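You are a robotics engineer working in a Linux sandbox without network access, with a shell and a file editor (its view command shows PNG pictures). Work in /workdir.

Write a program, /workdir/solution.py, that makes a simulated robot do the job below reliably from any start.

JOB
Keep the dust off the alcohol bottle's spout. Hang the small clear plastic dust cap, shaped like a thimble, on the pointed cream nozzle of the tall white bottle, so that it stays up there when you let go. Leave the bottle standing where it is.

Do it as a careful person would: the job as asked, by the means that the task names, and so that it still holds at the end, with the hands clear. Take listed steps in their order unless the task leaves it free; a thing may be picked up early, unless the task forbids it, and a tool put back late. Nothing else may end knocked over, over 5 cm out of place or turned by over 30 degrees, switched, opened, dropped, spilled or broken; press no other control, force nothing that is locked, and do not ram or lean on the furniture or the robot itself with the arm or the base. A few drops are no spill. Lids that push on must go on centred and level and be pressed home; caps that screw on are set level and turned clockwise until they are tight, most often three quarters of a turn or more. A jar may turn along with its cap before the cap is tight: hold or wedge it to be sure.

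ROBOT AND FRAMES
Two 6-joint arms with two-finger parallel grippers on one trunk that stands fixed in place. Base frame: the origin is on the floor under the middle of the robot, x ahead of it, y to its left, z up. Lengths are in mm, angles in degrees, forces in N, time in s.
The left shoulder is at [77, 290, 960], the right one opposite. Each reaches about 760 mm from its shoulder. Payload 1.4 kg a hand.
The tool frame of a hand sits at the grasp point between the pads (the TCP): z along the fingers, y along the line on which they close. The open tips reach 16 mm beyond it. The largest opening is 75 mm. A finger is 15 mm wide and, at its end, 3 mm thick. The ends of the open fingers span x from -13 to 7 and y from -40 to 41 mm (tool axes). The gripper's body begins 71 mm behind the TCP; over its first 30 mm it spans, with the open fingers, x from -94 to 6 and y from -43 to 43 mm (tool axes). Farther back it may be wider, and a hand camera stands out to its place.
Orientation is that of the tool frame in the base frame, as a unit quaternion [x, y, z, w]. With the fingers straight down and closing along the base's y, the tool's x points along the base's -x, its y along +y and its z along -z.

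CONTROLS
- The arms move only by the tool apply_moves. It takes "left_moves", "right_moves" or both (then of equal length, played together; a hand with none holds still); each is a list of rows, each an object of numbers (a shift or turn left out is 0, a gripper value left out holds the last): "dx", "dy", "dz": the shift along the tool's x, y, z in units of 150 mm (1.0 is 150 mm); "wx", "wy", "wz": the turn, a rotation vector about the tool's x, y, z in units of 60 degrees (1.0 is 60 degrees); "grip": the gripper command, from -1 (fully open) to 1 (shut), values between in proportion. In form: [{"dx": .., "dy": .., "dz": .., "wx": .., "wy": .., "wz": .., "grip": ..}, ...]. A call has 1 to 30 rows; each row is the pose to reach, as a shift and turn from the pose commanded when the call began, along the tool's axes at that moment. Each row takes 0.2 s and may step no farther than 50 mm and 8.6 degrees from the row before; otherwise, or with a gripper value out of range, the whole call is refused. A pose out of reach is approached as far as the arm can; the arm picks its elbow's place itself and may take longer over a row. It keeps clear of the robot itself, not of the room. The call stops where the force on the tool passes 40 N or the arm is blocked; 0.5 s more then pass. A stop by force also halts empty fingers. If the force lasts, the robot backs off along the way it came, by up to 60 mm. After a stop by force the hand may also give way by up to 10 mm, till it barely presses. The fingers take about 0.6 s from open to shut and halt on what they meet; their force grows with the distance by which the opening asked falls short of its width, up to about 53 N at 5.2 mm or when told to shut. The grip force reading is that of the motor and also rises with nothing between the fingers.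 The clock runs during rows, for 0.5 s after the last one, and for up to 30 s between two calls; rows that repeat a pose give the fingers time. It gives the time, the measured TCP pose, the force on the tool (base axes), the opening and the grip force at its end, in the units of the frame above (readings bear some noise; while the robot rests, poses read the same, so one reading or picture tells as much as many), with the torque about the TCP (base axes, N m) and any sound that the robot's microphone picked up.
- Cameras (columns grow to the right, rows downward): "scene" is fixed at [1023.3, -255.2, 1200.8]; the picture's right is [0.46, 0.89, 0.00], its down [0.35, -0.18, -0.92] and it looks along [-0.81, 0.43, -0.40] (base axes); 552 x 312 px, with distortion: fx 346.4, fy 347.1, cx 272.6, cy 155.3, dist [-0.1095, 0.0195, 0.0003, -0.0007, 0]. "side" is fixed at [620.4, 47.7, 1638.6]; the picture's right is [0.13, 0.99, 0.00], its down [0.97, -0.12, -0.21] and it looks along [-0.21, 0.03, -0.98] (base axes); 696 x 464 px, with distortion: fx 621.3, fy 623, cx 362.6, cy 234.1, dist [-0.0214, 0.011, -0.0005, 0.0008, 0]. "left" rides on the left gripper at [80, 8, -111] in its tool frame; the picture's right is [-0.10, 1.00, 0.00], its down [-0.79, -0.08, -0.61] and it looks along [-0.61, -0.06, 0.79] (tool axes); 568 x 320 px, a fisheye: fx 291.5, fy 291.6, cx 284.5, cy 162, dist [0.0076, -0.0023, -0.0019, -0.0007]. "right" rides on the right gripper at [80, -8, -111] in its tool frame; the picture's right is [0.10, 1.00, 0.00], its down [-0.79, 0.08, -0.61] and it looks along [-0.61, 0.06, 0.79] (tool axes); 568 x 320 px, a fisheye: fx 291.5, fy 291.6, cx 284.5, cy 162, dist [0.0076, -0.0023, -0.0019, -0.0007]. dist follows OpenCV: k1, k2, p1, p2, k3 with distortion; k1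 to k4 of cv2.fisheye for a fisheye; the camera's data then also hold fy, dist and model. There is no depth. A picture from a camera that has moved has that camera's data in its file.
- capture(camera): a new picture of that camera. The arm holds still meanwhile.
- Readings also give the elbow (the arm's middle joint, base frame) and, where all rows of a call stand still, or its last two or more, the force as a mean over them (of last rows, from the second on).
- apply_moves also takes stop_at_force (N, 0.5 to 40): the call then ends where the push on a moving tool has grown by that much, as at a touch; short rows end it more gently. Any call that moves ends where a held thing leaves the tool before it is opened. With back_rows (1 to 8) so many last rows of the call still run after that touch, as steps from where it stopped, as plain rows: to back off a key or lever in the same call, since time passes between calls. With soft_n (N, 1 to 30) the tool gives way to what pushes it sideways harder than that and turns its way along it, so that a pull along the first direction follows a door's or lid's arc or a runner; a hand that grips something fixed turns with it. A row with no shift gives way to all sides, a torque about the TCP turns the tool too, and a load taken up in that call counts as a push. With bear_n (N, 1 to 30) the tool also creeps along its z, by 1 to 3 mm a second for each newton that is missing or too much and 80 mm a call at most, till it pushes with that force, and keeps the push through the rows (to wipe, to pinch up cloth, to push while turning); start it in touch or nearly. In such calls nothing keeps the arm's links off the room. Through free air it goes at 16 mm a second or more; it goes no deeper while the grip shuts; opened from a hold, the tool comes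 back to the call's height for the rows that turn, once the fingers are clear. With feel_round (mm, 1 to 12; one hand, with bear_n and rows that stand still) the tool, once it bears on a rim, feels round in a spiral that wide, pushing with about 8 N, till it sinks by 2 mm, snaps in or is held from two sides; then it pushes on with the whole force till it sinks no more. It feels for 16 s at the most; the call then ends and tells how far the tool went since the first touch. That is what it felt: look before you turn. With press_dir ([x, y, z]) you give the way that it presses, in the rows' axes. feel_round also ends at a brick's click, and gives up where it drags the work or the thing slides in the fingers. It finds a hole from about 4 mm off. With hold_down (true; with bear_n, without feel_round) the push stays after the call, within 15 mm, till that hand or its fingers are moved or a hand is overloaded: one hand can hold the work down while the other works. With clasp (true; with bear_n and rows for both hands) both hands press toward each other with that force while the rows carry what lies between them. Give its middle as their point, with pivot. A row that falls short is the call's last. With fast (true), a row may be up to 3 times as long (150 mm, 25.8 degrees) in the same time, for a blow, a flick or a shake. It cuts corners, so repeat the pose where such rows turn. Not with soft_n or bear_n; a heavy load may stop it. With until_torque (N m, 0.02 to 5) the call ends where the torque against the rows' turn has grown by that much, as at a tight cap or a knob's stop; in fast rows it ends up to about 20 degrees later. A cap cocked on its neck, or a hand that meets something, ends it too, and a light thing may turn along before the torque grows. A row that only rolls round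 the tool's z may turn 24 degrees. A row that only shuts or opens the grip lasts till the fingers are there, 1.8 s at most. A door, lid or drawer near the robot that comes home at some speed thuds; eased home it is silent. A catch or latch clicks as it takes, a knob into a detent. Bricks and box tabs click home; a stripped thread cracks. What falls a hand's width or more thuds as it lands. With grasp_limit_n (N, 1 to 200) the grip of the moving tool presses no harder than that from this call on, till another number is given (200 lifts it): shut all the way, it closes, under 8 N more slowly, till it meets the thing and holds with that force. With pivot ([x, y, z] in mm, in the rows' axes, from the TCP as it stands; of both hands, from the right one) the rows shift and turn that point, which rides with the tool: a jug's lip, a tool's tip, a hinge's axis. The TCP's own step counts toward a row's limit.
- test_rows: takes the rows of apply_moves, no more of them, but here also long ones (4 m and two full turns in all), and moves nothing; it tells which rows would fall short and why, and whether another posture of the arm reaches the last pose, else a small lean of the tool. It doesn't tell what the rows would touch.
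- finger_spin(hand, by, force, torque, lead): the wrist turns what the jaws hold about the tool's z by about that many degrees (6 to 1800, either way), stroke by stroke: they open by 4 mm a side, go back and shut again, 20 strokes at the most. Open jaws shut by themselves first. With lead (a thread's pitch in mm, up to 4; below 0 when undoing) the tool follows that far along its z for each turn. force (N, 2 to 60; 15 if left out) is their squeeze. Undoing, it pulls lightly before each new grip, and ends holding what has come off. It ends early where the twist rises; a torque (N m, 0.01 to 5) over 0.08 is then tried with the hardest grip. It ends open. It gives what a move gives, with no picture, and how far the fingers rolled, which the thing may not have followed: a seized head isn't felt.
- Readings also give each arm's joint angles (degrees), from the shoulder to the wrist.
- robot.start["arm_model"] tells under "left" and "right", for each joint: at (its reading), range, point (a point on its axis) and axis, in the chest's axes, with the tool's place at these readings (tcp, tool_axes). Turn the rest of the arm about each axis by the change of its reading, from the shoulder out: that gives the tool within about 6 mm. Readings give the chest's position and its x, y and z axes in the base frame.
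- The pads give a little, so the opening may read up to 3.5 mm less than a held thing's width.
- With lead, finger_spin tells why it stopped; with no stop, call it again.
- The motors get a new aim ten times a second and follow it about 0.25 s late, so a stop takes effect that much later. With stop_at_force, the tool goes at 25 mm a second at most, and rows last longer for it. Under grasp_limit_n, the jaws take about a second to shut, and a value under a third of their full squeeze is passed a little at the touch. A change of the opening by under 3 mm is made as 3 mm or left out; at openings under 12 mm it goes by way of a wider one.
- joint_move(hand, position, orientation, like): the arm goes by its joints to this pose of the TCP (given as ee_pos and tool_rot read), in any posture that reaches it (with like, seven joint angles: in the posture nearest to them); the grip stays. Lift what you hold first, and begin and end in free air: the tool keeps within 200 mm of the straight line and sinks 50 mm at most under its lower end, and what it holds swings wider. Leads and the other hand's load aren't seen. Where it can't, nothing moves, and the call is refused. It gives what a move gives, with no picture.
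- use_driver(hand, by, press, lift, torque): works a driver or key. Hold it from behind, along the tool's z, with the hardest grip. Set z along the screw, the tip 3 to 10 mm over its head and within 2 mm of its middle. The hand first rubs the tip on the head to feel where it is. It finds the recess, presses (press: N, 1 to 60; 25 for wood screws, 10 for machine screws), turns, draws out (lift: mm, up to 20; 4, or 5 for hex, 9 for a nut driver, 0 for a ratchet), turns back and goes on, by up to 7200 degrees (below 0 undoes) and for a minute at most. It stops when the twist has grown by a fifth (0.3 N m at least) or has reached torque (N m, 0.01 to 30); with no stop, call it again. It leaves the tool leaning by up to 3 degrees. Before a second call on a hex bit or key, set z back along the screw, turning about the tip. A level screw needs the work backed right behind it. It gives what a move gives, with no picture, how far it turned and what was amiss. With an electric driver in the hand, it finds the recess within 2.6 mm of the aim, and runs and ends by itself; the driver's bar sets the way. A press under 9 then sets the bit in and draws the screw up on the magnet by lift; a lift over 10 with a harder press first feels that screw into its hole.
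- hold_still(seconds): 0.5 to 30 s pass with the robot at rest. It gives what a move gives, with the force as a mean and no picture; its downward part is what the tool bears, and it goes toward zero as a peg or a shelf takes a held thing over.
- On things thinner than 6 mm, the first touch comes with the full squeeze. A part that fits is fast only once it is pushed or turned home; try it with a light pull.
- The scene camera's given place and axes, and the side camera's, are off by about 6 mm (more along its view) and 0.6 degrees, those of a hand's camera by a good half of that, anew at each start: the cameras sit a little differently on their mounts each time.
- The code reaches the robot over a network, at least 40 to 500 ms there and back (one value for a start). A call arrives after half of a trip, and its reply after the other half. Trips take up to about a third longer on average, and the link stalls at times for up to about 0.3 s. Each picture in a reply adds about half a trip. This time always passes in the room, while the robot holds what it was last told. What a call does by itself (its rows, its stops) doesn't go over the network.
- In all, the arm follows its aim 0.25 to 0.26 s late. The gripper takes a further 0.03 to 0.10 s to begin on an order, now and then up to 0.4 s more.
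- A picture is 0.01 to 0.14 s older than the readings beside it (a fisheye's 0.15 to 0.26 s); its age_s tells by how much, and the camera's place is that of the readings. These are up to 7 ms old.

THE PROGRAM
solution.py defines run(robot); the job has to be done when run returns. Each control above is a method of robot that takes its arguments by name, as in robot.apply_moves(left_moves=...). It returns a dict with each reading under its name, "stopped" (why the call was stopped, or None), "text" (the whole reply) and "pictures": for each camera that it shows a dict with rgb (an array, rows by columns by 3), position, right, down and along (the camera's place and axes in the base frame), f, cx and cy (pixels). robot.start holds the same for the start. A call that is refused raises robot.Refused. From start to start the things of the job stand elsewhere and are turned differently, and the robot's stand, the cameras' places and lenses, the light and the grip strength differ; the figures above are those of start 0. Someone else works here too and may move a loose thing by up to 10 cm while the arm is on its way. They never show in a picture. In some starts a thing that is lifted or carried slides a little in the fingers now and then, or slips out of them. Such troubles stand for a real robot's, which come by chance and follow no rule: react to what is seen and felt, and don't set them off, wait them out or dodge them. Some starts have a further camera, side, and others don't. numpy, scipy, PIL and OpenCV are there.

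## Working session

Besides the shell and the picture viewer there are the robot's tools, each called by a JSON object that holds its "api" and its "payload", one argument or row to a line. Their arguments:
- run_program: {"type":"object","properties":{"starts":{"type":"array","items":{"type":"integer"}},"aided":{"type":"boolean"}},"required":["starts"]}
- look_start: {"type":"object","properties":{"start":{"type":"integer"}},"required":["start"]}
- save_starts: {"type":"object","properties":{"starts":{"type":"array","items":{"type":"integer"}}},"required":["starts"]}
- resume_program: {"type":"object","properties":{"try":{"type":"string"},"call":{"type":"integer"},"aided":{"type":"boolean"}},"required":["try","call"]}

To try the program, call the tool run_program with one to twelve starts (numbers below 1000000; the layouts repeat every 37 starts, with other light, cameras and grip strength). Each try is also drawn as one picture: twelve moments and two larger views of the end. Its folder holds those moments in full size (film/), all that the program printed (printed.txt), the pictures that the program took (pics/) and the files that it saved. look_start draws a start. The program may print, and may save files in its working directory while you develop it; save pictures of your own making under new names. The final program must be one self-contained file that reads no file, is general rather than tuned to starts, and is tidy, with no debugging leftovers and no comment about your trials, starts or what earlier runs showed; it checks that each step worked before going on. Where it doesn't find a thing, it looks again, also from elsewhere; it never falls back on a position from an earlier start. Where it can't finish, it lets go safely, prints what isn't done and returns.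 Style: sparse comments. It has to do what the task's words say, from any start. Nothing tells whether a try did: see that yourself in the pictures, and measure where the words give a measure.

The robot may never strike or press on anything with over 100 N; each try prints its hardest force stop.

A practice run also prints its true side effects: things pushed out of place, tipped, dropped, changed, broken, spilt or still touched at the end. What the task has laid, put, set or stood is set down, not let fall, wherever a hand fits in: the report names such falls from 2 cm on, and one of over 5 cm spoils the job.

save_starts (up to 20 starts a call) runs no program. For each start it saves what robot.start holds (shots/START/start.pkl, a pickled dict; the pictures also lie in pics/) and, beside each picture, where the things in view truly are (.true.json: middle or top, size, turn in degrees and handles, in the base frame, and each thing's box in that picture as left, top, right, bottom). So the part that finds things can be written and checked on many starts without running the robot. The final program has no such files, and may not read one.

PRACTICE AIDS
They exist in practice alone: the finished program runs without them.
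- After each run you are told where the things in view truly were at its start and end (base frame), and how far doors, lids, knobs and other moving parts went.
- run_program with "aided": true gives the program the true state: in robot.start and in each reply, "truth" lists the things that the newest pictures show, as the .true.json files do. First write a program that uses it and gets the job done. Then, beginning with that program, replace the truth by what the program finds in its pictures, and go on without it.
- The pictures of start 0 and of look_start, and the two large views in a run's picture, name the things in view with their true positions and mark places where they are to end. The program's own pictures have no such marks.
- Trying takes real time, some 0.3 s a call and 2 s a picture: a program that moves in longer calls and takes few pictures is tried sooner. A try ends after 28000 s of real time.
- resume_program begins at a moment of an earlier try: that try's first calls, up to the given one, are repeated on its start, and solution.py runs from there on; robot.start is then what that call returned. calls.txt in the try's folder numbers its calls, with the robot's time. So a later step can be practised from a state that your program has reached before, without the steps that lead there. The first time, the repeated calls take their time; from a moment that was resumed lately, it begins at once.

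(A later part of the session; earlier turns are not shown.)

```bash
cd /workdir && sed -n 760,1083p solution.py
```

```text
    def travel(self, hand, p, R):
        for other in self.hands:
            if other is not hand:
                self.park(other)
        self.hand = hand
        hand.play(self.route(hand, (p + hand.sag, R)), None if self.held else OPENING)

    def approach(self, hand, p, R):
        self.travel(hand, p, R)
        if self.watch_bottle():
            raise Trouble("the bottle has been moved")

    # ---- looking for things

    def surveys(self):
        """Views of the whole bench from the hands."""
        for hand, heading in zip(self.hands * 2, (35.0, -20.0, 5.0, -45.0)):
            if hand is self.hand or not self.held:
                self.travel(hand, hand.arm.base + 300 * level(heading) + (BENCH + 250) * UP, attitude(heading, 30))
                yield self.view()

    def watch_bottle(self):
        """Whether a fixed camera shows the bottle in a new place; an arm may well hide it from them."""
        for name in self.cameras:
            place = bottle_in(self.view(name), 0.75)
            if place is not None:
                before, self.bottle_seen[name] = self.bottle_seen.get(name), place
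                shift = np.linalg.norm(place - self.bench.bottle)
                moved = shift > 55 if before is None else min(shift, np.linalg.norm(place - before)) > 32
                if moved:
                    self.bench.bottle = place
                return moved
        return False

    def find_bottle(self):
        views = []
        for view in chain(map(self.view, self.cameras), self.surveys()):
            views.append(view)
            place = bottle_in(view, 0.75)
            if place is not None:
                self.bench.bottle = place
                return
        places = [place for place in (bottle_in(view, 0.5) for view in views) if place is not None]
        for a, b in combinations(places, 2):
            if np.linalg.norm(a - b) < 35:
                self.bench.bottle = (a + b) / 2
                return
        raise Trouble("the bottle is not to be seen")

    def inspect(self, place):
        """Look at a place from close by; keeps the cap's pose if it is thereabouts."""
        plans = [plan_look(hand, place, self.bench) for hand in self.hands]
        again = any(np.linalg.norm(place - old) < 40 for old in self.rejected)
        plan = max(plans, key=lambda plan: plan.merit + 0.4 * ((plan.hand is self.hand) != again))
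        if plan.merit > 0:
            self.travel(plan.hand, plan.p, plan.R)
            view = self.view()
            bottle = bottle_in(view, 0.6)
            if bottle is not None and np.linalg.norm(bottle - self.bench.bottle) < 60:
                self.bench.bottle = (bottle + self.bench.bottle) / 2
            self.bench.survey(view)
            cap = cap_near(view, place, 160)
            if cap:
                self.cap, self.bare_cone = resting(cap), None
                return True
        self.rejected.append(place)
        return False

    def try_sightings(self, views, count):
        sightings = []
        for view in views:
            self.bench.survey(view)
            sightings += [resting(pose, view) for pose in caps_in(view)]
        sightings = [pose._replace(score=pose.score - 0.25 * sum(
            np.linalg.norm(pose.origin - old) < 40 for old in self.rejected)) for pose in sightings]
        for _ in range(count):
            best = max(sightings, key=score_of, default=None)
            if best is None or best.score < 0.8:
                break
            if self.inspect(best.origin):
                return True
            sightings = [pose for pose in sightings if np.linalg.norm(pose.origin - best.origin) > 50]
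        return False

    def find_cap(self):
        for hand in self.hands:
            if hand.p[0] > 400:
                self.park(hand)
        if not (self.try_sightings(map(self.view, self.cameras), 2) or self.try_sightings(self.surveys(), 3)):
            raise Trouble("the cap is not to be seen")

    # ---- handling the cap

    def track(self, cap):
        """The cap in a new picture, and by how much it suits this better than when turned end for end."""
        view = self.view()
        pose = CAP.fit(view, cap.origin, cap.axis, [5, 5, 1.5], 4)
        if pose.score < 0.55:
            raise Trouble("lost sight of the cap")
        ahead, turned = (CAP.fit(view, pose.origin, way * pose.axis, [1.5, 1.5, 8], 4) for way in (1, -1))
        return pose, ahead.score - turned.score + 0.05 * pose.axis[2]  # the outline leans toward "mouth down"

    def pick(self):
        """Take the cap, unless it turns out to lie otherwise than thought."""
        known, self.cap = self.cap, None
        self.bench.add(np.linalg.norm(FLOOR_PLAN - known.origin, axis=-1) < 42)
        plans = [plan_pick(hand, self.hands, known, self.bench) for hand in self.hands]
        merit, hand, p, R = max(plans, key=lambda plan: plan.merit + 0.1 * (plan.hand is self.hand))
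        if merit < 0:
            for view in self.surveys():
                self.bench.survey(view)
            raise Trouble("the cap is out of reach")
        self.approach(hand, lead_in(p, R, LEAD_IN), R)
        cap = cap_near(self.view(), known.origin, 120, known.axis)
        if not cap:
            raise Trouble("the cap is not where it was")
        if cap.axis @ known.axis < 0.94 or np.linalg.norm(resting(cap).origin - known.origin) > 30:
            self.cap = resting(cap)
            return
        leads = []
        for height in (22, 0, 0):
            aligned = turn(np.clip(np.degrees(np.cross(known.axis, cap.axis)), -12, 12) * 0.8) @ R
            if hand.arm.joints(grasp_place(cap, aligned), aligned)[1] < 4:
                aligned = R
            hand.settle(lead_in(grasp_place(cap, aligned), aligned, height), aligned)
            cap, lead = self.track(cap)
            leads.append(lead)
            miss = np.linalg.norm(grasp_place(cap, hand.R) - hand.p)
            if miss < 3.5:
                break
        if miss > 9:
            raise Trouble("the fingers do not get round the cap")
        axis = cap.axis @ hand.R
        axis = unit(axis * ([0, 1, 0] if abs(axis[1]) > 0.7 else [1, 0, 1]))
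        self.held = Pose((cap.origin - hand.p) @ hand.R * [1, 0, 1], axis, 0)
        self.way_back = Plan(0, hand, hand.p, hand.R)
        hand.grip(0, 6, grasp_limit_n=12)
        self.check_grip()
        # The cap tapers, so the jaws stand wider if they have it by the end with the mouth.
        wider = (hand.width - 20.8) * (-1 if cap.axis[2] > 0.7 else 1)
        if abs(axis[1]) < 0.7 and np.mean(leads) - 0.1 * wider < -0.03:
            self.held = self.held._replace(axis=-axis)
        hand.move(lead_in(hand.p, hand.R, LEAD_IN))
        self.check_grip()

    def holds(self):
        width = CAP_LENGTH if self.held and abs(self.held.axis[1]) > 0.7 else 2 * CAP_RADIUS
        return abs(self.hand.width + 1 - width) < 5

    def check_grip(self):
        if not self.holds():
            raise Trouble("the cap is not in the hand")

    def see_held(self, view):
        """Follow the held cap as it slides. Its distance and tilt show badly, so they need strong evidence."""
        self.check_grip()
        hand = self.hand
        origin, axis = hand.p + hand.R @ self.held.origin, hand.R @ self.held.axis
        fits = [(CAP.fit(view, origin, axis, shift, lean), doubt) for shift, lean, doubt in
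                (([2, 1, 0.01], 0.01, 0), ([1.5, 6, 0.01], 0.01, 0.06), ([1.5, 7, 2], 12, 0.27))]
        pose = max(fits, key=lambda fit: fit[0].score - fit[1])[0]
        if pose.score > 0.5:
            self.held = Pose((pose.origin - hand.p) @ hand.R, pose.axis @ hand.R, pose.score)

    def let_go(self, away):
        """Ease off the push, but not so far that the cap lifts, and open the jaws."""
        hand = self.hand
        hand.move(np.r_[hand.p[:2], max(hand.p[2] - 10, hand.aim[0][2] - hand.sag[2])], step=3)
        self.held = None
        hand.grip(OPENING)
        hand.move(hand.p + away, step=12)

    def set_down(self, plan):
        """Lower the cap until the bench stops the hand, and leave it there."""
        hand = self.hand
        self.approach(hand, plan.p + 65 * UP, plan.R)
        hand.settle(plan.p + 30 * UP, plan.R)
        self.check_grip()
        hand.move(plan.p + 4 * UP, step=4)
        for depth in (4, 12, 20, 28):
            before = hand.p[2]
            hand.move(plan.p - depth * UP, step=4)
            if before - hand.p[2] < 3:
                break
        else:
            self.misses += 1
            raise Trouble("the cap does not meet the bench")
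        self.cap = resting(Pose(hand.p + hand.R @ self.held.origin, hand.R @ self.held.axis, 0))
        self.let_go(45 * UP - 25 * hand.R[:, 2])

    def face_nozzle(self, hand, R, mouth):
        """Stand off the nozzle, where the held cap does not hide it, and find it in the hand's camera."""
        back = unit(-R[:, 2] * [1, 1, 0])
        for aside in (26, -26):
            self.approach(hand, self.bench.bottle + 70 * back + 66 * UP + aside * R[:, 1] - R @ mouth, R)
            view = self.view()
            pose = max((NOZZLE.fit(view, self.bench.bottle + DROOP, UP, shift, 4)
                        for shift in ([9, 9, 14], [22, 12, 30])), key=score_of)
            if pose.score > 0.63:
                self.bench.bottle = np.r_[pose.origin[:2], COLLAR]
                return view, pose
        self.find_bottle()
        raise Trouble("the nozzle is not where it was")

    def hang(self, R):
        hand = self.hand
        back = unit(-R[:, 2] * [1, 1, 0])

        def mouth():
            return self.held.origin + CAP_LENGTH / 2 * self.held.axis

        def measure():
            """The nozzle, its tint, and the offset of the cap's mouth from its axis and above the collar."""
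            view = self.view()
            self.see_held(view)
            pose = NOZZLE.fit(view, nozzle.origin, nozzle.axis, [4, 4, 5], 4)
            if pose.score < 0.58 * max(NOZZLE.share_shown(view, pose), 0.5):
                raise Trouble("lost sight of the nozzle")
            if (R @ self.held.axis)[2] > -0.92:
                raise Trouble("the cap has turned in the fingers")
            offset = hand.p + hand.R @ mouth() - pose.origin
            return pose, cone_tint(view, pose), offset - (offset @ up) * up, offset @ up

        view, nozzle = self.face_nozzle(hand, R, mouth())
        self.see_held(view)
        merit, _, _, R = plan_hang(hand, self.held.origin, upright_tilt(self.held.axis), nozzle.origin - DROOP)
        if merit < 0:
            self.misses += 3
            raise Trouble("the nozzle is out of reach with this grasp")
        up = unit(UP + nozzle.axis)
        bias = back * (0, 5, -5)[self.misses]
        hand.settle(nozzle.origin + (NOZZLE_LENGTH + 16) * up + 20 * back - R @ mouth(), R)
        nozzle, self.bare_cone, aside, height = measure()
        for _ in range(4):
            hand.settle(nozzle.origin + (NOZZLE_LENGTH + 9) * up + bias - R @ mouth(), R)
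            nozzle, shade, aside, height = measure()
            if np.linalg.norm(aside - bias) < 2.8:
                break
        else:
            raise Trouble("the cap does not come to rest over the nozzle")
        for _ in range(5):
            before = height
            hand.move(hand.aim[0] - hand.sag - np.clip(height + 1, 8, 21) * up, step=3)
            nozzle, shade, aside, height = measure()
            if height < 5 or before - height < 3 or np.linalg.norm(aside - bias) > 8:
                break
        # A nozzle inside the cap is seen through one wall; one before it through none, one behind it through two.
        if height > 11 or np.linalg.norm(aside - bias) > 8 or not 0.055 < shade - self.bare_cone < 0.175:
            self.misses += 1
            raise Trouble("the cap did not go onto the nozzle")
        self.let_go(45 * back + 14 * UP)

    def is_hung(self):
        plan = max((plan_hang(hand, GRASP, 45, self.bench.bottle) for hand in self.hands),
                   key=lambda plan: plan.merit + (plan.hand is self.hand))
        view, nozzle = self.face_nozzle(plan.hand, plan.R, GRASP - 22 * (UP @ plan.R))
        return cone_tint(view, nozzle) - self.bare_cone + max(flank_tint(view, nozzle), 0) > 0.07

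    def put(self):
        self.see_held(self.view())
        step, plan = plan_put(self.hand, self.hands, self.held.origin, self.held.axis, self.bench)
        if plan.merit < 0 or self.misses > 2:
            self.misses = 0
            self.set_down(self.way_back)
        elif step == HANG:
            self.hang(plan.R)
        else:
            self.set_down(plan)

    def step(self):
        """Take the job one step further; tells whether it is done."""
        if self.bench.bottle is None:
            self.find_bottle()
        elif self.held:
            self.put()
        elif self.cap:
            self.watch_bottle()
            self.pick()
        elif self.bare_cone is not None and self.is_hung():
            return True
        else:
            self.find_cap()
        return False

    def recover(self):
        hand = self.hand
        if not self.holds():
            self.held = None
        if not self.held:
            hand.grip(OPENING)
        if hand.p[2] < COLLAR + 85:
            hand.move(hand.raised(hand.p + 50 * UP, hand.aim[1], 0)[0], step=10)
        hand.reset_aim()

    def withdraw(self):
        if self.held:
            self.set_down(self.way_back)
        for hand in self.hands:
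            self.park(hand)


def run(robot):
    job = Job(robot)
    done, setbacks = False, 0
    for _ in range(40):
        try:
            done = job.step()
        except Trouble as trouble:
            print(f"Setback: {trouble}.")
            setbacks += 1
            with suppress(Trouble):
                job.recover()
        if done or setbacks > 9:
            break
    for _ in range(3):
        try:
            job.withdraw()
            break
        except Trouble as trouble:
            print(f"Setback while withdrawing: {trouble}.")
            with suppress(Trouble):
                job.recover()
    print("The cap hangs on the nozzle." if done else "Not done: the cap does not hang on the nozzle.")
```

{"api": "run_program", "payload": {
  "starts": [71981,877017,602921,139815,244083,671259,667911,621316,74867,615136,623984,425949]
}}

```text
start 71981: the program ran to its end; ended at 139 s after 66 calls; force stops 0; side effects: none; picture: runs/031_start71981/film.png
truly, at the start (base frame, mm): clear dust cap middle [537.0, -20.0, 761.0], turned -90.0 degrees; alcohol bottle cap middle [476.0, 135.0, 868.0], turned -100.0 degrees; alcohol bottle middle [476.0, 135.0, 806.0], turned -100.0 degrees; stencil case middle [462.0, 250.0, 754.0], turned -90.0 degrees; plastic pry pick middle [495.0, 250.0, 753.0], turned -90.0 degrees; grey screwdriver middle [479.0, 343.0, 761.0], turned 125.0 degrees; flux syringe cap middle [479.0, 310.0, 762.0], turned 118.0 degrees; earpiece speaker middle [504.0, 298.0, 754.0], turned -89.0 degrees; flux syringe middle [512.0, 328.0, 762.0], turned 118.0 degrees; phone battery middle [567.0, 270.0, 760.0], turned -91.0 degrees; used wick piece middle [501.0, 386.0, 753.0], turned -90.0 degrees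; opened phone middle [579.0, 268.0, 757.0], turned -91.0 degrees; toothbrush middle [475.0, 417.0, 758.0], turned 129.0 degrees; flex cable middle [583.0, 339.0, 755.0], turned -90.0 degrees; charging board middle [577.0, 364.0, 754.0], turned -90.0 degrees; steel spatula middle [558.0, 407.0, 755.0], turned 128.0 degrees
truly, at the end (base frame, mm): clear dust cap middle [477.0, 135.0, 879.0], turned -169.0 degrees; alcohol bottle cap middle [476.0, 135.0, 868.0], turned -100.0 degrees; grey screwdriver middle [479.0, 343.0, 761.0], turned 125.0 degrees; toothbrush middle [475.0, 417.0, 758.0], turned 129.0 degrees; flux syringe cap middle [479.0, 310.0, 762.0], turned 118.0 degrees; stencil case middle [462.0, 250.0, 754.0], turned -90.0 degrees; used wick piece middle [501.0, 386.0, 753.0], turned -90.0 degrees; flux syringe middle [512.0, 328.0, 762.0], turned 118.0 degrees; earpiece speaker middle [504.0, 298.0, 754.0], turned -89.0 degrees; plastic pry pick middle [495.0, 250.0, 753.0], turned -90.0 degrees; alcohol bottle middle [476.0, 135.0, 806.0], turned -100.0 degrees; soldering iron middle [421.0, 605.0, 764.0], turned 180.0 degrees; crumpled tissue middle [550.0, 440.0, 760.0]; steel spatula middle [558.0, 407.0, 755.0], turned 128.0 degrees; phone main board middle [495.0, 562.0, 773.0], turned -64.0 degrees; charging board middle [577.0, 364.0, 754.0], turned -90.0 degrees
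truly, parts that move: plate temperature dial turns from 0 (shut) to 270 (open) degrees: 0 at the start, 0 to 0 on the way, 0 at the end; preheating plate switch turns from 0 (shut) to 44 (open) degrees: -0 at the start, -0 to -0 on the way, -0 at the end
The cap hangs on the nozzle.

start 877017: the program ran to its end; ended at 150 s after 62 calls; force stops 0; side effects: none; picture: runs/031_start877017/film.png
truly, at the start (base frame, mm): clear dust cap middle [587.0, -70.0, 761.0], turned -90.0 degrees; alcohol bottle cap middle [622.0, 123.0, 868.0], turned 94.0 degrees; stencil case middle [512.0, 200.0, 754.0], turned -90.0 degrees; grey screwdriver middle [529.0, 293.0, 761.0], turned 125.0 degrees; flux syringe cap middle [529.0, 260.0, 762.0], turned 118.0 degrees; plastic pry pick middle [545.0, 200.0, 753.0], turned -90.0 degrees; earpiece speaker middle [554.0, 248.0, 754.0], turned -89.0 degrees; alcohol bottle middle [622.0, 123.0, 806.0], turned 94.0 degrees; flux syringe middle [562.0, 278.0, 762.0], turned 118.0 degrees; used wick piece middle [551.0, 336.0, 753.0], turned -90.0 degrees; toothbrush middle [525.0, 367.0, 758.0], turned 129.0 degrees; phone battery middle [617.0, 220.0, 760.0], turned -91.0 degrees; opened phone middle [629.0, 218.0, 757.0], turned -91.0 degrees; flex cable middle [633.0, 289.0, 755.0], turned -90.0 degrees; steel spatula middle [608.0, 357.0, 755.0], turned 128.0 degrees; charging board middle [627.0, 314.0, 754.0], turned -90.0 degrees
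truly, at the end (base frame, mm): clear dust cap middle [622.0, 123.0, 879.0], turned -160.0 degrees; alcohol bottle cap middle [622.0, 123.0, 868.0], turned 94.0 degrees; grey screwdriver middle [529.0, 293.0, 761.0], turned 125.0 degrees; toothbrush middle [525.0, 367.0, 758.0], turned 129.0 degrees; soldering iron middle [471.0, 555.0, 764.0], turned 180.0 degrees; flux syringe cap middle [529.0, 260.0, 762.0], turned 118.0 degrees; used wick piece middle [551.0, 336.0, 753.0], turned -90.0 degrees; ring light thumbscrew middle [539.0, 657.0, 971.0], turned to -0.0 degrees (shut 0.0, open 360.0); zoom knob middle [522.0, 677.0, 997.0], turned to 0.0 degrees (shut 0.0, open 270.0); stencil case middle [512.0, 200.0, 754.0], turned -90.0 degrees; flux syringe middle [562.0, 278.0, 762.0], turned 118.0 degrees; phone main board middle [545.0, 512.0, 773.0], turned -64.0 degrees; earpiece speaker middle [554.0, 248.0, 754.0], turned -89.0 degrees; board holder middle [560.0, 523.0, 769.0], turned -64.0 degrees; soldering iron cord middle [491.0, 445.0, 687.0]; crumpled tissue middle [600.0, 390.0, 760.0]
truly, parts that move: ring light thumbscrew turns from 0 (shut) to 360 (open) degrees: -0 at the start, -0 to -0 on the way, -0 at the end; zoom knob turns from 0 (shut) to 270 (open) degrees: 0 at the start, 0 to 0 on the way, 0 at the end; plate temperature dial turns from 0 (shut) to 270 (open) degrees: 0 at the start, 0 to 0 on the way, 0 at the end; preheating plate switch turns from 0 (shut) to 44 (open) degrees: -0 at the start, -0 to -0 on the way, -0 at the end; tweezers arm turns from 0 (shut) to 3 (open) degrees: -0 at the start, -0 to -0 on the way, -0 at the end
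The cap hangs on the nozzle.

start 602921: the program ran to its end; ended at 153 s after 63 calls; force stops 0; side effects: none; picture: runs/031_start602921/film.png
truly, at the start (base frame, mm): clear dust cap middle [587.0, -70.0, 761.0], turned -90.0 degrees; alcohol bottle cap middle [622.0, 123.0, 868.0], turned 94.0 degrees; stencil case middle [512.0, 200.0, 754.0], turned -90.0 degrees; grey screwdriver middle [529.0, 293.0, 761.0], turned 125.0 degrees; flux syringe cap middle [529.0, 260.0, 762.0], turned 118.0 degrees; plastic pry pick middle [545.0, 200.0, 753.0], turned -90.0 degrees; earpiece speaker middle [554.0, 248.0, 754.0], turned -89.0 degrees; alcohol bottle middle [622.0, 123.0, 806.0], turned 94.0 degrees; flux syringe middle [562.0, 278.0, 762.0], turned 118.0 degrees; toothbrush middle [525.0, 367.0, 758.0], turned 129.0 degrees; used wick piece middle [551.0, 336.0, 753.0], turned -90.0 degrees; phone battery middle [617.0, 220.0, 760.0], turned -91.0 degrees; opened phone middle [629.0, 218.0, 757.0], turned -91.0 degrees; flex cable middle [633.0, 289.0, 755.0], turned -90.0 degrees; steel spatula middle [608.0, 357.0, 755.0], turned 128.0 degrees; charging board middle [627.0, 314.0, 754.0], turned -90.0 degrees
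truly, at the end (base frame, mm): clear dust cap middle [622.0, 123.0, 879.0], turned -170.0 degrees; alcohol bottle cap middle [622.0, 123.0, 868.0], turned 94.0 degrees; grey screwdriver middle [529.0, 293.0, 761.0], turned 125.0 degrees; toothbrush middle [525.0, 367.0, 758.0], turned 129.0 degrees; soldering iron middle [471.0, 555.0, 764.0], turned 180.0 degrees; flux syringe cap middle [529.0, 260.0, 762.0], turned 118.0 degrees; used wick piece middle [551.0, 336.0, 753.0], turned -90.0 degrees; stencil case middle [512.0, 200.0, 754.0], turned -90.0 degrees; flux syringe middle [562.0, 278.0, 762.0], turned 118.0 degrees; zoom knob middle [522.0, 677.0, 997.0], turned to 0.0 degrees (shut 0.0, open 270.0); phone main board middle [545.0, 512.0, 773.0], turned -64.0 degrees; earpiece speaker middle [554.0, 248.0, 754.0], turned -89.0 degrees; board holder middle [560.0, 523.0, 769.0], turned -64.0 degrees; soldering iron cord middle [491.0, 445.0, 687.0]; crumpled tissue middle [600.0, 390.0, 760.0]; plastic pry pick middle [545.0, 200.0, 753.0], turned -90.0 degrees
truly, parts that move: ring light thumbscrew turns from 0 (shut) to 360 (open) degrees: -0 at the start, -0 to -0 on the way, -0 at the end; zoom knob turns from 0 (shut) to 270 (open) degrees: 0 at the start, 0 to 0 on the way, 0 at the end; plate temperature dial turns from 0 (shut) to 270 (open) degrees: 0 at the start, 0 to 0 on the way, 0 at the end; preheating plate switch turns from 0 (shut) to 44 (open) degrees: -0 at the start, -0 to -0 on the way, -0 at the end; tweezers arm turns from 0 (shut) to 3 (open) degrees: -0 at the start, -0 to -0 on the way, -0 at the end
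The cap hangs on the nozzle.

start 139815: the program ran to its end; ended at 130 s after 59 calls; force stops 0; side effects: none; picture: runs/031_start139815/film.png
truly, at the start (base frame, mm): clear dust cap middle [537.0, -70.0, 761.0], turned -90.0 degrees; alcohol bottle cap middle [568.0, 54.0, 868.0], turned 172.0 degrees; stencil case middle [462.0, 200.0, 754.0], turned -90.0 degrees; grey screwdriver middle [478.0, 293.0, 761.0], turned 125.0 degrees; flux syringe cap middle [479.0, 260.0, 762.0], turned 118.0 degrees; plastic pry pick middle [495.0, 200.0, 753.0], turned -90.0 degrees; earpiece speaker middle [504.0, 248.0, 754.0], turned -89.0 degrees; alcohol bottle middle [568.0, 54.0, 806.0], turned 172.0 degrees; flux syringe middle [512.0, 278.0, 762.0], turned 118.0 degrees; phone battery middle [567.0, 220.0, 760.0], turned -91.0 degrees; toothbrush middle [475.0, 367.0, 758.0], turned 129.0 degrees; opened phone middle [579.0, 218.0, 757.0], turned -91.0 degrees; flex cable middle [583.0, 289.0, 755.0], turned -90.0 degrees; charging board middle [577.0, 314.0, 754.0], turned -90.0 degrees; steel spatula middle [558.0, 357.0, 755.0], turned 128.0 degrees; crumpled tissue middle [550.0, 390.0, 760.0]
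truly, at the end (base frame, mm): clear dust cap middle [568.0, 54.0, 879.0], turned -161.0 degrees; alcohol bottle cap middle [568.0, 54.0, 868.0], turned 172.0 degrees; toothbrush middle [475.0, 367.0, 758.0], turned 129.0 degrees; grey screwdriver middle [478.0, 293.0, 761.0], turned 125.0 degrees; flux syringe cap middle [479.0, 260.0, 762.0], turned 118.0 degrees; soldering iron middle [421.0, 555.0, 764.0], turned 180.0 degrees; flux syringe middle [512.0, 278.0, 762.0], turned 118.0 degrees; phone main board middle [495.0, 512.0, 773.0], turned -64.0 degrees; stencil case middle [462.0, 200.0, 754.0], turned -90.0 degrees; earpiece speaker middle [504.0, 248.0, 754.0], turned -89.0 degrees; crumpled tissue middle [550.0, 390.0, 760.0]; board holder middle [510.0, 523.0, 769.0], turned -64.0 degrees; steel spatula middle [558.0, 357.0, 755.0], turned 128.0 degrees; plastic pry pick middle [495.0, 200.0, 753.0], turned -90.0 degrees; soldering iron cord middle [441.0, 445.0, 687.0]; charging board middle [577.0, 314.0, 754.0], turned -90.0 degrees
truly, parts that move: holder jaw slides from -3 (shut) to 8 (open) mm: -0.1 at the start, -0.1 to -0.1 on the way, -0.1 at the end; plate temperature dial turns from 0 (shut) to 270 (open) degrees: 0 at the start, 0 to 0 on the way, 0 at the end; preheating plate switch turns from 0 (shut) to 44 (open) degrees: -0 at the start, -0 to -0 on the way, -0 at the end; tweezers arm turns from 0 (shut) to 3 (open) degrees: -0 at the start, -0 to -0 on the way, -0 at the end
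The cap hangs on the nozzle.

start 244083: the program ran to its end; ended at 133 s after 60 calls; force stops 0; side effects: none; picture: runs/031_start244083/film.png
truly, at the start (base frame, mm): clear dust cap middle [537.0, -70.0, 761.0], turned -90.0 degrees; alcohol bottle cap middle [583.0, 97.0, 868.0], turned 59.0 degrees; stencil case middle [462.0, 200.0, 754.0], turned -90.0 degrees; grey screwdriver middle [479.0, 293.0, 761.0], turned 125.0 degrees; flux syringe cap middle [479.0, 260.0, 762.0], turned 118.0 degrees; plastic pry pick middle [495.0, 200.0, 753.0], turned -90.0 degrees; earpiece speaker middle [504.0, 248.0, 754.0], turned -89.0 degrees; flux syringe middle [512.0, 278.0, 762.0], turned 118.0 degrees; alcohol bottle middle [583.0, 97.0, 806.0], turned 59.0 degrees; toothbrush middle [475.0, 367.0, 758.0], turned 129.0 degrees; used wick piece middle [501.0, 336.0, 753.0], turned -90.0 degrees; phone battery middle [567.0, 220.0, 760.0], turned -91.0 degrees; opened phone middle [579.0, 218.0, 757.0], turned -91.0 degrees; flex cable middle [583.0, 289.0, 755.0], turned -90.0 degrees; steel spatula middle [558.0, 357.0, 755.0], turned 128.0 degrees; charging board middle [577.0, 314.0, 754.0], turned -90.0 degrees
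truly, at the end (base frame, mm): clear dust cap middle [583.0, 97.0, 879.0], turned -152.0 degrees; alcohol bottle cap middle [583.0, 97.0, 868.0], turned 59.0 degrees; toothbrush middle [475.0, 367.0, 758.0], turned 129.0 degrees; grey screwdriver middle [479.0, 293.0, 761.0], turned 125.0 degrees; flux syringe cap middle [479.0, 260.0, 762.0], turned 118.0 degrees; used wick piece middle [501.0, 336.0, 753.0], turned -90.0 degrees; soldering iron middle [421.0, 555.0, 764.0], turned 180.0 degrees; flux syringe middle [512.0, 278.0, 762.0], turned 118.0 degrees; phone main board middle [495.0, 512.0, 773.0], turned -64.0 degrees; stencil case middle [462.0, 200.0, 754.0], turned -90.0 degrees; zoom knob middle [472.0, 677.0, 997.0], turned to 0.0 degrees (shut 0.0, open 270.0); earpiece speaker middle [504.0, 248.0, 754.0], turned -89.0 degrees; crumpled tissue middle [550.0, 390.0, 760.0]; board holder middle [510.0, 523.0, 769.0], turned -64.0 degrees; steel spatula middle [558.0, 357.0, 755.0], turned 128.0 degrees; plastic pry pick middle [495.0, 200.0, 753.0], turned -90.0 degrees
truly, parts that move: ring light thumbscrew turns from 0 (shut) to 360 (open) degrees: -0 at the start, -0 to -0 on the way, -0 at the end; zoom knob turns from 0 (shut) to 270 (open) degrees: 0 at the start, 0 to 0 on the way, 0 at the end; plate temperature dial turns from 0 (shut) to 270 (open) degrees: 0 at the start, 0 to 0 on the way, 0 at the end; preheating plate switch turns from 0 (shut) to 44 (open) degrees: -0 at the start, -0 to -0 on the way, -0 at the end; tweezers arm turns from 0 (shut) to 3 (open) degrees: -0 at the start, -0 to -0 on the way, -0 at the end
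The cap hangs on the nozzle.

start 671259: the program ran to its end; ended at 139 s after 61 calls; force stops 0; side effects: none; picture: runs/031_start671259/film.png
truly, at the start (base frame, mm): clear dust cap middle [587.0, -70.0, 761.0], turned -90.0 degrees; alcohol bottle cap middle [526.0, 53.0, 868.0], turned 64.0 degrees; alcohol bottle middle [526.0, 53.0, 806.0], turned 64.0 degrees; stencil case middle [512.0, 200.0, 754.0], turned -90.0 degrees; plastic pry pick middle [545.0, 200.0, 753.0], turned -90.0 degrees; grey screwdriver middle [529.0, 293.0, 761.0], turned 125.0 degrees; flux syringe cap middle [529.0, 260.0, 762.0], turned 118.0 degrees; earpiece speaker middle [554.0, 248.0, 754.0], turned -89.0 degrees; flux syringe middle [562.0, 278.0, 762.0], turned 118.0 degrees
truly, at the end (base frame, mm): clear dust cap middle [527.0, 53.0, 879.0], turned -158.0 degrees; alcohol bottle cap middle [526.0, 53.0, 868.0], turned 64.0 degrees; grey screwdriver middle [529.0, 293.0, 761.0], turned 125.0 degrees; toothbrush middle [525.0, 367.0, 758.0], turned 129.0 degrees; soldering iron middle [471.0, 555.0, 764.0], turned 180.0 degrees; flux syringe cap middle [529.0, 260.0, 762.0], turned 118.0 degrees; used wick piece middle [551.0, 336.0, 753.0], turned -90.0 degrees; ring light thumbscrew middle [539.0, 657.0, 971.0], turned to -0.0 degrees (shut 0.0, open 360.0); stencil case middle [512.0, 200.0, 754.0], turned -90.0 degrees; zoom knob middle [522.0, 677.0, 997.0], turned to 0.0 degrees (shut 0.0, open 270.0); flux syringe middle [562.0, 278.0, 762.0], turned 118.0 degrees; phone main board middle [545.0, 512.0, 773.0], turned -64.0 degrees; earpiece speaker middle [554.0, 248.0, 754.0], turned -89.0 degrees; board holder middle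 [560.0, 523.0, 769.0], turned -64.0 degrees; soldering iron cord middle [491.0, 445.0, 687.0]; crumpled tissue middle [600.0, 390.0, 760.0]
truly, parts that move: ring light thumbscrew turns from 0 (shut) to 360 (open) degrees: -0 at the start, -0 to -0 on the way, -0 at the end; zoom knob turns from 0 (shut) to 270 (open) degrees: 0 at the start, 0 to 0 on the way, 0 at the end; plate temperature dial turns from 0 (shut) to 270 (open) degrees: 0 at the start, 0 to 0 on the way, 0 at the end; preheating plate switch turns from 0 (shut) to 44 (open) degrees: -0 at the start, -0 to -0 on the way, -0 at the end; tweezers arm turns from 0 (shut) to 3 (open) degrees: -0 at the start, -0 to -0 on the way, -0 at the end
The cap hangs on the nozzle.

start 667911: the program ran to its end; ended at 138 s after 60 calls; force stops 0; side effects: none; picture: runs/031_start667911/film.png
truly, at the start (base frame, mm): clear dust cap middle [587.0, -70.0, 761.0], turned -90.0 degrees; alcohol bottle cap middle [618.0, 106.0, 868.0], turned 94.0 degrees; stencil case middle [512.0, 200.0, 754.0], turned -90.0 degrees; grey screwdriver middle [529.0, 293.0, 761.0], turned 125.0 degrees; flux syringe cap middle [529.0, 260.0, 762.0], turned 118.0 degrees; plastic pry pick middle [545.0, 200.0, 753.0], turned -90.0 degrees; alcohol bottle middle [618.0, 106.0, 806.0], turned 94.0 degrees; flux syringe middle [562.0, 278.0, 762.0], turned 118.0 degrees; phone battery middle [617.0, 220.0, 760.0], turned -91.0 degrees; toothbrush middle [525.0, 367.0, 758.0], turned 129.0 degrees; opened phone middle [629.0, 218.0, 757.0], turned -91.0 degrees; flex cable middle [633.0, 289.0, 755.0], turned -90.0 degrees
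truly, at the end (base frame, mm): clear dust cap middle [618.0, 106.0, 879.0], turned -154.0 degrees; alcohol bottle cap middle [618.0, 106.0, 868.0], turned 94.0 degrees; toothbrush middle [525.0, 367.0, 758.0], turned 129.0 degrees; grey screwdriver middle [529.0, 293.0, 761.0], turned 125.0 degrees; soldering iron middle [471.0, 555.0, 764.0], turned 180.0 degrees; flux syringe cap middle [529.0, 260.0, 762.0], turned 118.0 degrees; used wick piece middle [551.0, 336.0, 753.0], turned -90.0 degrees; ring light thumbscrew middle [539.0, 657.0, 971.0], turned to -0.0 degrees (shut 0.0, open 360.0); zoom knob middle [522.0, 677.0, 997.0], turned to 0.0 degrees (shut 0.0, open 270.0); phone main board middle [545.0, 512.0, 773.0], turned -64.0 degrees; stencil case middle [512.0, 200.0, 754.0], turned -90.0 degrees; flux syringe middle [562.0, 278.0, 762.0], turned 118.0 degrees; earpiece speaker middle [554.0, 248.0, 754.0], turned -89.0 degrees; board holder middle [560.0, 523.0, 769.0], turned -64.0 degrees; soldering iron cord middle [491.0, 445.0, 687.0]; crumpled tissue middle [600.0, 390.0, 760.0]
truly, parts that move: ring light thumbscrew turns from 0 (shut) to 360 (open) degrees: -0 at the start, -0 to -0 on the way, -0 at the end; zoom knob turns from 0 (shut) to 270 (open) degrees: 0 at the start, 0 to 0 on the way, 0 at the end; plate temperature dial turns from 0 (shut) to 270 (open) degrees: 0 at the start, 0 to 0 on the way, 0 at the end; preheating plate switch turns from 0 (shut) to 44 (open) degrees: -0 at the start, -0 to -0 on the way, -0 at the end; holder jaw slides from -3 (shut) to 8 (open) mm: -0.1 at the start, -0.1 to -0.1 on the way, -0.1 at the end; tweezers arm turns from 0 (shut) to 3 (open) degrees: -0 at the start, -0 to -0 on the way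, -0 at the end
The cap hangs on the nozzle.

start 621316: the program ran to its end; ended at 154 s after 62 calls; force stops 0; side effects: none; picture: runs/031_start621316/film.png
truly, at the start (base frame, mm): clear dust cap middle [587.0, -20.0, 761.0], turned -90.0 degrees; alcohol bottle cap middle [619.0, 141.0, 868.0], turned 148.0 degrees; stencil case middle [512.0, 250.0, 754.0], turned -90.0 degrees; grey screwdriver middle [529.0, 343.0, 761.0], turned 125.0 degrees; flux syringe cap middle [529.0, 310.0, 762.0], turned 118.0 degrees; plastic pry pick middle [545.0, 250.0, 753.0], turned -90.0 degrees; earpiece speaker middle [554.0, 298.0, 754.0], turned -89.0 degrees; alcohol bottle middle [619.0, 141.0, 806.0], turned 148.0 degrees; flux syringe middle [562.0, 328.0, 762.0], turned 118.0 degrees; toothbrush middle [525.0, 417.0, 758.0], turned 129.0 degrees; used wick piece middle [551.0, 386.0, 753.0], turned -90.0 degrees; phone battery middle [617.0, 270.0, 760.0], turned -91.0 degrees; opened phone middle [629.0, 268.0, 757.0], turned -91.0 degrees
truly, at the end (base frame, mm): clear dust cap middle [620.0, 140.0, 879.0], turned -150.0 degrees; alcohol bottle cap middle [619.0, 141.0, 868.0], turned 148.0 degrees; grey screwdriver middle [529.0, 343.0, 761.0], turned 125.0 degrees; flux syringe cap middle [529.0, 310.0, 762.0], turned 118.0 degrees; toothbrush middle [525.0, 417.0, 758.0], turned 129.0 degrees; stencil case middle [512.0, 250.0, 754.0], turned -90.0 degrees; used wick piece middle [551.0, 386.0, 753.0], turned -90.0 degrees; flux syringe middle [562.0, 328.0, 762.0], turned 118.0 degrees; earpiece speaker middle [554.0, 298.0, 754.0], turned -89.0 degrees; plastic pry pick middle [545.0, 250.0, 753.0], turned -90.0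 degrees; soldering iron middle [471.0, 605.0, 764.0], turned 180.0 degrees; crumpled tissue middle [600.0, 440.0, 760.0]; steel spatula middle [608.0, 407.0, 755.0], turned 128.0 degrees; phone main board middle [545.0, 562.0, 773.0], turned -64.0 degrees; soldering iron cord middle [491.0, 495.0, 687.0]; board holder middle [560.0, 573.0, 769.0], turned -64.0 degrees
truly, parts that move: plate temperature dial turns from 0 (shut) to 270 (open) degrees: 0 at the start, 0 to 0 on the way, 0 at the end; preheating plate switch turns from 0 (shut) to 44 (open) degrees: -0 at the start, -0 to -0 on the way, -0 at the end; tweezers arm turns from 0 (shut) to 3 (open) degrees: -0 at the start, -0 to -0 on the way, -0 at the end
The cap hangs on the nozzle.

start 74867: the program ran to its end; ended at 133 s after 64 calls; force stops 0; side effects: none; picture: runs/031_start74867/film.png
truly, at the start (base frame, mm): clear dust cap middle [537.0, -20.0, 761.0], turned -90.0 degrees; alcohol bottle cap middle [476.0, 135.0, 868.0], turned -100.0 degrees; alcohol bottle middle [476.0, 135.0, 806.0], turned -100.0 degrees; stencil case middle [462.0, 250.0, 754.0], turned -90.0 degrees; plastic pry pick middle [495.0, 250.0, 753.0], turned -90.0 degrees; grey screwdriver middle [479.0, 343.0, 761.0], turned 125.0 degrees; flux syringe cap middle [479.0, 310.0, 762.0], turned 118.0 degrees; earpiece speaker middle [504.0, 298.0, 754.0], turned -89.0 degrees; flux syringe middle [512.0, 328.0, 762.0], turned 118.0 degrees; phone battery middle [567.0, 270.0, 760.0], turned -91.0 degrees; toothbrush middle [475.0, 417.0, 758.0], turned 129.0 degrees; opened phone middle [579.0, 268.0, 757.0], turned -91.0 degrees; flex cable middle [583.0, 339.0, 755.0], turned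 -90.0 degrees; charging board middle [577.0, 364.0, 754.0], turned -90.0 degrees; steel spatula middle [558.0, 407.0, 755.0], turned 128.0 degrees; marker pen middle [653.0, 222.0, 757.0], turned -1.0 degrees
truly, at the end (base frame, mm): clear dust cap middle [476.0, 135.0, 879.0], turned -161.0 degrees; alcohol bottle cap middle [476.0, 135.0, 868.0], turned -100.0 degrees; grey screwdriver middle [479.0, 343.0, 761.0], turned 125.0 degrees; toothbrush middle [475.0, 417.0, 758.0], turned 129.0 degrees; flux syringe cap middle [479.0, 310.0, 762.0], turned 118.0 degrees; stencil case middle [462.0, 250.0, 754.0], turned -90.0 degrees; used wick piece middle [501.0, 386.0, 753.0], turned -90.0 degrees; flux syringe middle [512.0, 328.0, 762.0], turned 118.0 degrees; earpiece speaker middle [504.0, 298.0, 754.0], turned -89.0 degrees; plastic pry pick middle [495.0, 250.0, 753.0], turned -90.0 degrees; soldering iron middle [421.0, 605.0, 764.0], turned 180.0 degrees; alcohol bottle middle [476.0, 135.0, 806.0], turned -100.0 degrees; crumpled tissue middle [550.0, 440.0, 760.0]; steel spatula middle [558.0, 407.0, 755.0], turned 128.0 degrees; phone main board middle [495.0, 562.0, 773.0], turned -64.0 degrees; charging board middle [577.0, 364.0, 754.0], turned -90.0 degrees
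truly, parts that move: plate temperature dial turns from 0 (shut) to 270 (open) degrees: 0 at the start, 0 to 0 on the way, 0 at the end; preheating plate switch turns from 0 (shut) to 44 (open) degrees: -0 at the start, -0 to -0 on the way, -0 at the end
The cap hangs on the nozzle.

start 615136: the program ran to its end; ended at 134 s after 64 calls; force stops 0; side effects: none; picture: runs/031_start615136/film.png
truly, at the start (base frame, mm): clear dust cap middle [537.0, -70.0, 761.0], turned -90.0 degrees; alcohol bottle cap middle [478.0, 74.0, 868.0], turned -106.0 degrees; alcohol bottle middle [478.0, 74.0, 806.0], turned -106.0 degrees; stencil case middle [462.0, 200.0, 754.0], turned -90.0 degrees; grey screwdriver middle [479.0, 293.0, 761.0], turned 125.0 degrees; flux syringe cap middle [479.0, 260.0, 762.0], turned 118.0 degrees; plastic pry pick middle [495.0, 200.0, 753.0], turned -90.0 degrees; earpiece speaker middle [504.0, 248.0, 754.0], turned -89.0 degrees; flux syringe middle [512.0, 278.0, 762.0], turned 118.0 degrees; phone battery middle [567.0, 220.0, 760.0], turned -91.0 degrees; used wick piece middle [501.0, 336.0, 753.0], turned -90.0 degrees; toothbrush middle [475.0, 367.0, 758.0], turned 129.0 degrees; opened phone middle [579.0, 218.0, 757.0], turned -91.0 degrees; flex cable middle [583.0, 289.0, 755.0], turned -90.0 degrees; charging board middle [577.0, 314.0, 754.0], turned -90.0 degrees; steel spatula middle [558.0, 357.0, 755.0], turned 128.0 degrees
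truly, at the end (base frame, mm): clear dust cap middle [478.0, 74.0, 879.0], turned -157.0 degrees; alcohol bottle cap middle [478.0, 74.0, 868.0], turned -106.0 degrees; toothbrush middle [475.0, 367.0, 758.0], turned 129.0 degrees; grey screwdriver middle [479.0, 293.0, 761.0], turned 125.0 degrees; flux syringe cap middle [479.0, 260.0, 762.0], turned 118.0 degrees; soldering iron middle [421.0, 555.0, 764.0], turned 180.0 degrees; used wick piece middle [501.0, 336.0, 753.0], turned -90.0 degrees; flux syringe middle [512.0, 278.0, 762.0], turned 118.0 degrees; phone main board middle [495.0, 512.0, 773.0], turned -64.0 degrees; stencil case middle [462.0, 200.0, 754.0], turned -90.0 degrees; earpiece speaker middle [504.0, 248.0, 754.0], turned -89.0 degrees; board holder middle [510.0, 523.0, 769.0], turned -64.0 degrees; crumpled tissue middle [550.0, 390.0, 760.0]; steel spatula middle [558.0, 357.0, 755.0], turned 128.0 degrees; holder jaw middle [522.0, 529.0, 771.0], slid to -0.1 (shut -3.0, open 8.0); plastic pry pick middle [495.0, 200.0, 753.0], turned -90.0 degrees
truly, parts that move: holder jaw slides from -3 (shut) to 8 (open) mm: -0.1 at the start, -0.1 to -0.1 on the way, -0.1 at the end; plate temperature dial turns from 0 (shut) to 270 (open) degrees: 0 at the start, 0 to 0 on the way, 0 at the end; preheating plate switch turns from 0 (shut) to 44 (open) degrees: -0 at the start, -0 to -0 on the way, -0 at the end; zoom knob turns from 0 (shut) to 270 (open) degrees: 0 at the start, 0 to 0 on the way, 0 at the end
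The cap hangs on the nozzle.

start 623984: the program ran to its end; ended at 138 s after 62 calls; force stops 0; side effects: none; picture: runs/031_start623984/film.png
truly, at the start (base frame, mm): clear dust cap middle [537.0, -20.0, 761.0], turned -90.0 degrees; alcohol bottle cap middle [476.0, 135.0, 868.0], turned -100.0 degrees; alcohol bottle middle [476.0, 135.0, 806.0], turned -100.0 degrees; stencil case middle [462.0, 250.0, 754.0], turned -90.0 degrees; plastic pry pick middle [495.0, 250.0, 753.0], turned -90.0 degrees; flux syringe cap middle [479.0, 310.0, 762.0], turned 118.0 degrees; grey screwdriver middle [478.0, 343.0, 761.0], turned 125.0 degrees; earpiece speaker middle [504.0, 298.0, 754.0], turned -89.0 degrees; flux syringe middle [512.0, 328.0, 762.0], turned 118.0 degrees; phone battery middle [567.0, 270.0, 760.0], turned -91.0 degrees; opened phone middle [579.0, 268.0, 757.0], turned -91.0 degrees; used wick piece middle [501.0, 386.0, 753.0], turned -90.0 degrees; toothbrush middle [475.0, 417.0, 758.0], turned 129.0 degrees; flex cable middle [583.0, 339.0, 755.0], turned -90.0 degrees; charging board middle [577.0, 364.0, 754.0], turned -90.0 degrees; steel spatula middle [558.0, 407.0, 755.0], turned 128.0 degrees
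truly, at the end (base frame, mm): clear dust cap middle [476.0, 134.0, 879.0], turned -174.0 degrees; alcohol bottle cap middle [476.0, 135.0, 868.0], turned -100.0 degrees; grey screwdriver middle [478.0, 343.0, 761.0], turned 125.0 degrees; toothbrush middle [475.0, 417.0, 758.0], turned 129.0 degrees; flux syringe cap middle [479.0, 310.0, 762.0], turned 118.0 degrees; stencil case middle [462.0, 250.0, 754.0], turned -90.0 degrees; used wick piece middle [501.0, 386.0, 753.0], turned -90.0 degrees; flux syringe middle [512.0, 328.0, 762.0], turned 118.0 degrees; earpiece speaker middle [504.0, 298.0, 754.0], turned -89.0 degrees; plastic pry pick middle [495.0, 250.0, 753.0], turned -90.0 degrees; soldering iron middle [421.0, 605.0, 764.0], turned 180.0 degrees; alcohol bottle middle [476.0, 135.0, 806.0], turned -100.0 degrees; crumpled tissue middle [550.0, 440.0, 760.0]; steel spatula middle [558.0, 407.0, 755.0], turned 128.0 degrees; phone main board middle [495.0, 562.0, 773.0], turned -64.0 degrees; charging board middle [577.0, 364.0, 754.0], turned -90.0 degrees
truly, parts that move: plate temperature dial turns from 0 (shut) to 270 (open) degrees: 0 at the start, 0 to 0 on the way, 0 at the end; preheating plate switch turns from 0 (shut) to 44 (open) degrees: -0 at the start, -0 to -0 on the way, -0 at the end
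The cap hangs on the nozzle.

start 425949: the program ran to its end; ended at 153 s after 68 calls; force stops 0; side effects: none; picture: runs/031_start425949/film.png
truly, at the start (base frame, mm): clear dust cap middle [587.0, -70.0, 761.0], turned -90.0 degrees; alcohol bottle cap middle [526.0, 53.0, 868.0], turned 64.0 degrees; alcohol bottle middle [526.0, 53.0, 806.0], turned 64.0 degrees; stencil case middle [512.0, 200.0, 754.0], turned -90.0 degrees; grey screwdriver middle [528.0, 293.0, 761.0], turned 125.0 degrees; plastic pry pick middle [545.0, 200.0, 753.0], turned -90.0 degrees; flux syringe cap middle [529.0, 260.0, 762.0], turned 118.0 degrees; earpiece speaker middle [554.0, 248.0, 754.0], turned -89.0 degrees; flux syringe middle [562.0, 278.0, 762.0], turned 118.0 degrees; toothbrush middle [525.0, 367.0, 758.0], turned 129.0 degrees
truly, at the end (base frame, mm): clear dust cap middle [526.0, 53.0, 879.0], turned -168.0 degrees; alcohol bottle cap middle [526.0, 53.0, 868.0], turned 64.0 degrees; grey screwdriver middle [528.0, 293.0, 761.0], turned 125.0 degrees; toothbrush middle [525.0, 367.0, 758.0], turned 129.0 degrees; soldering iron middle [471.0, 555.0, 764.0], turned 180.0 degrees; flux syringe cap middle [529.0, 260.0, 762.0], turned 118.0 degrees; used wick piece middle [551.0, 336.0, 753.0], turned -90.0 degrees; ring light thumbscrew middle [538.0, 657.0, 971.0], turned to -0.0 degrees (shut 0.0, open 360.0); stencil case middle [512.0, 200.0, 754.0], turned -90.0 degrees; flux syringe middle [562.0, 278.0, 762.0], turned 118.0 degrees; zoom knob middle [522.0, 677.0, 997.0], turned to 0.0 degrees (shut 0.0, open 270.0); phone main board middle [545.0, 512.0, 773.0], turned -64.0 degrees; earpiece speaker middle [554.0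, 248.0, 754.0], turned -89.0 degrees; board holder middle [560.0, 523.0, 769.0], turned -64.0 degrees; soldering iron cord middle [491.0, 445.0, 687.0]; crumpled tissue middle [600.0, 390.0, 760.0]
truly, parts that move: ring light thumbscrew turns from 0 (shut) to 360 (open) degrees: -0 at the start, -0 to -0 on the way, -0 at the end; zoom knob turns from 0 (shut) to 270 (open) degrees: 0 at the start, 0 to 0 on the way, 0 at the end; plate temperature dial turns from 0 (shut) to 270 (open) degrees: 0 at the start, 0 to 0 on the way, 0 at the end; preheating plate switch turns from 0 (shut) to 44 (open) degrees: -0 at the start, -0 to -0 on the way, -0 at the end; tweezers arm turns from 0 (shut) to 3 (open) degrees: -0 at the start, -0 to -0 on the way, -0 at the end
The cap hangs on the nozzle.
```

View /workdir/runs/031_start71981/film.png

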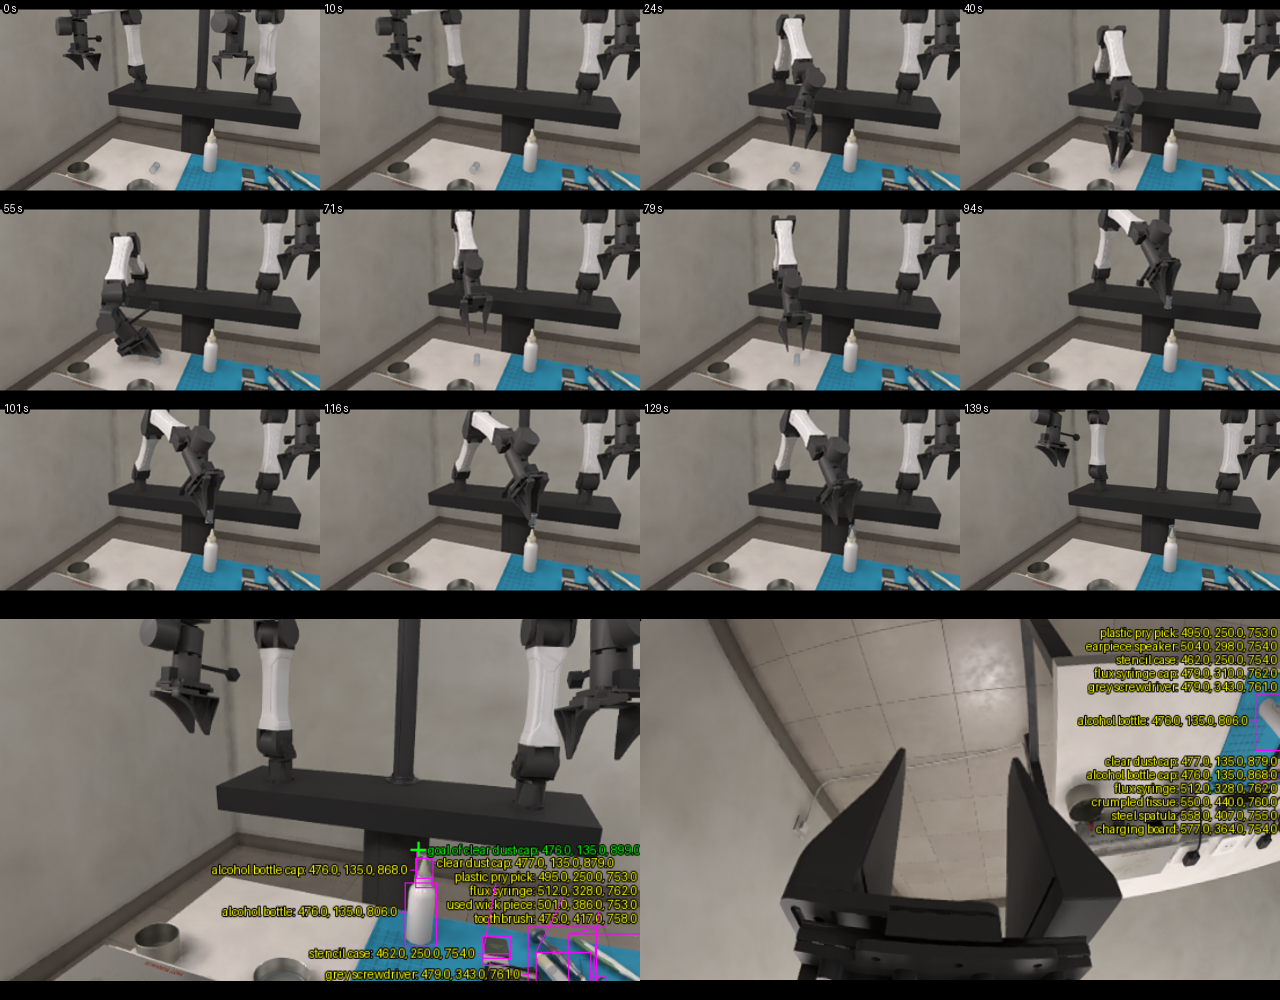

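```bash
cd /workdir && cp solution.py sol_final_031.py && ls runs/031_start71981 runs/031_start71981/film && for d in runs/031_*; do echo $d $(cat $d/printed.txt | tr '\n' '|'); done
```

```text
runs/031_start71981:
calls.txt
film
film.png
pics
printed.txt
solution.py

runs/031_start71981/film:
00_0s.png
01_10s.png
02_24s.png
03_40s.png
04_55s.png
05_71s.png
06_79s.png
07_94s.png
08_101s.png
09_116s.png
10_129s.png
11_139s.png
runs/031_start139815 The cap hangs on the nozzle.|
runs/031_start244083 The cap hangs on the nozzle.|
runs/031_start425949 The cap hangs on the nozzle.|
runs/031_start602921 The cap hangs on the nozzle.|
runs/031_start615136 The cap hangs on the nozzle.|
runs/031_start621316 The cap hangs on the nozzle.|
runs/031_start623984 The cap hangs on the nozzle.|
runs/031_start667911 The cap hangs on the nozzle.|
runs/031_start671259 The cap hangs on the nozzle.|
runs/031_start71981 The cap hangs on the nozzle.|
runs/031_start74867 The cap hangs on the nozzle.|
runs/031_start877017 The cap hangs on the nozzle.|
```

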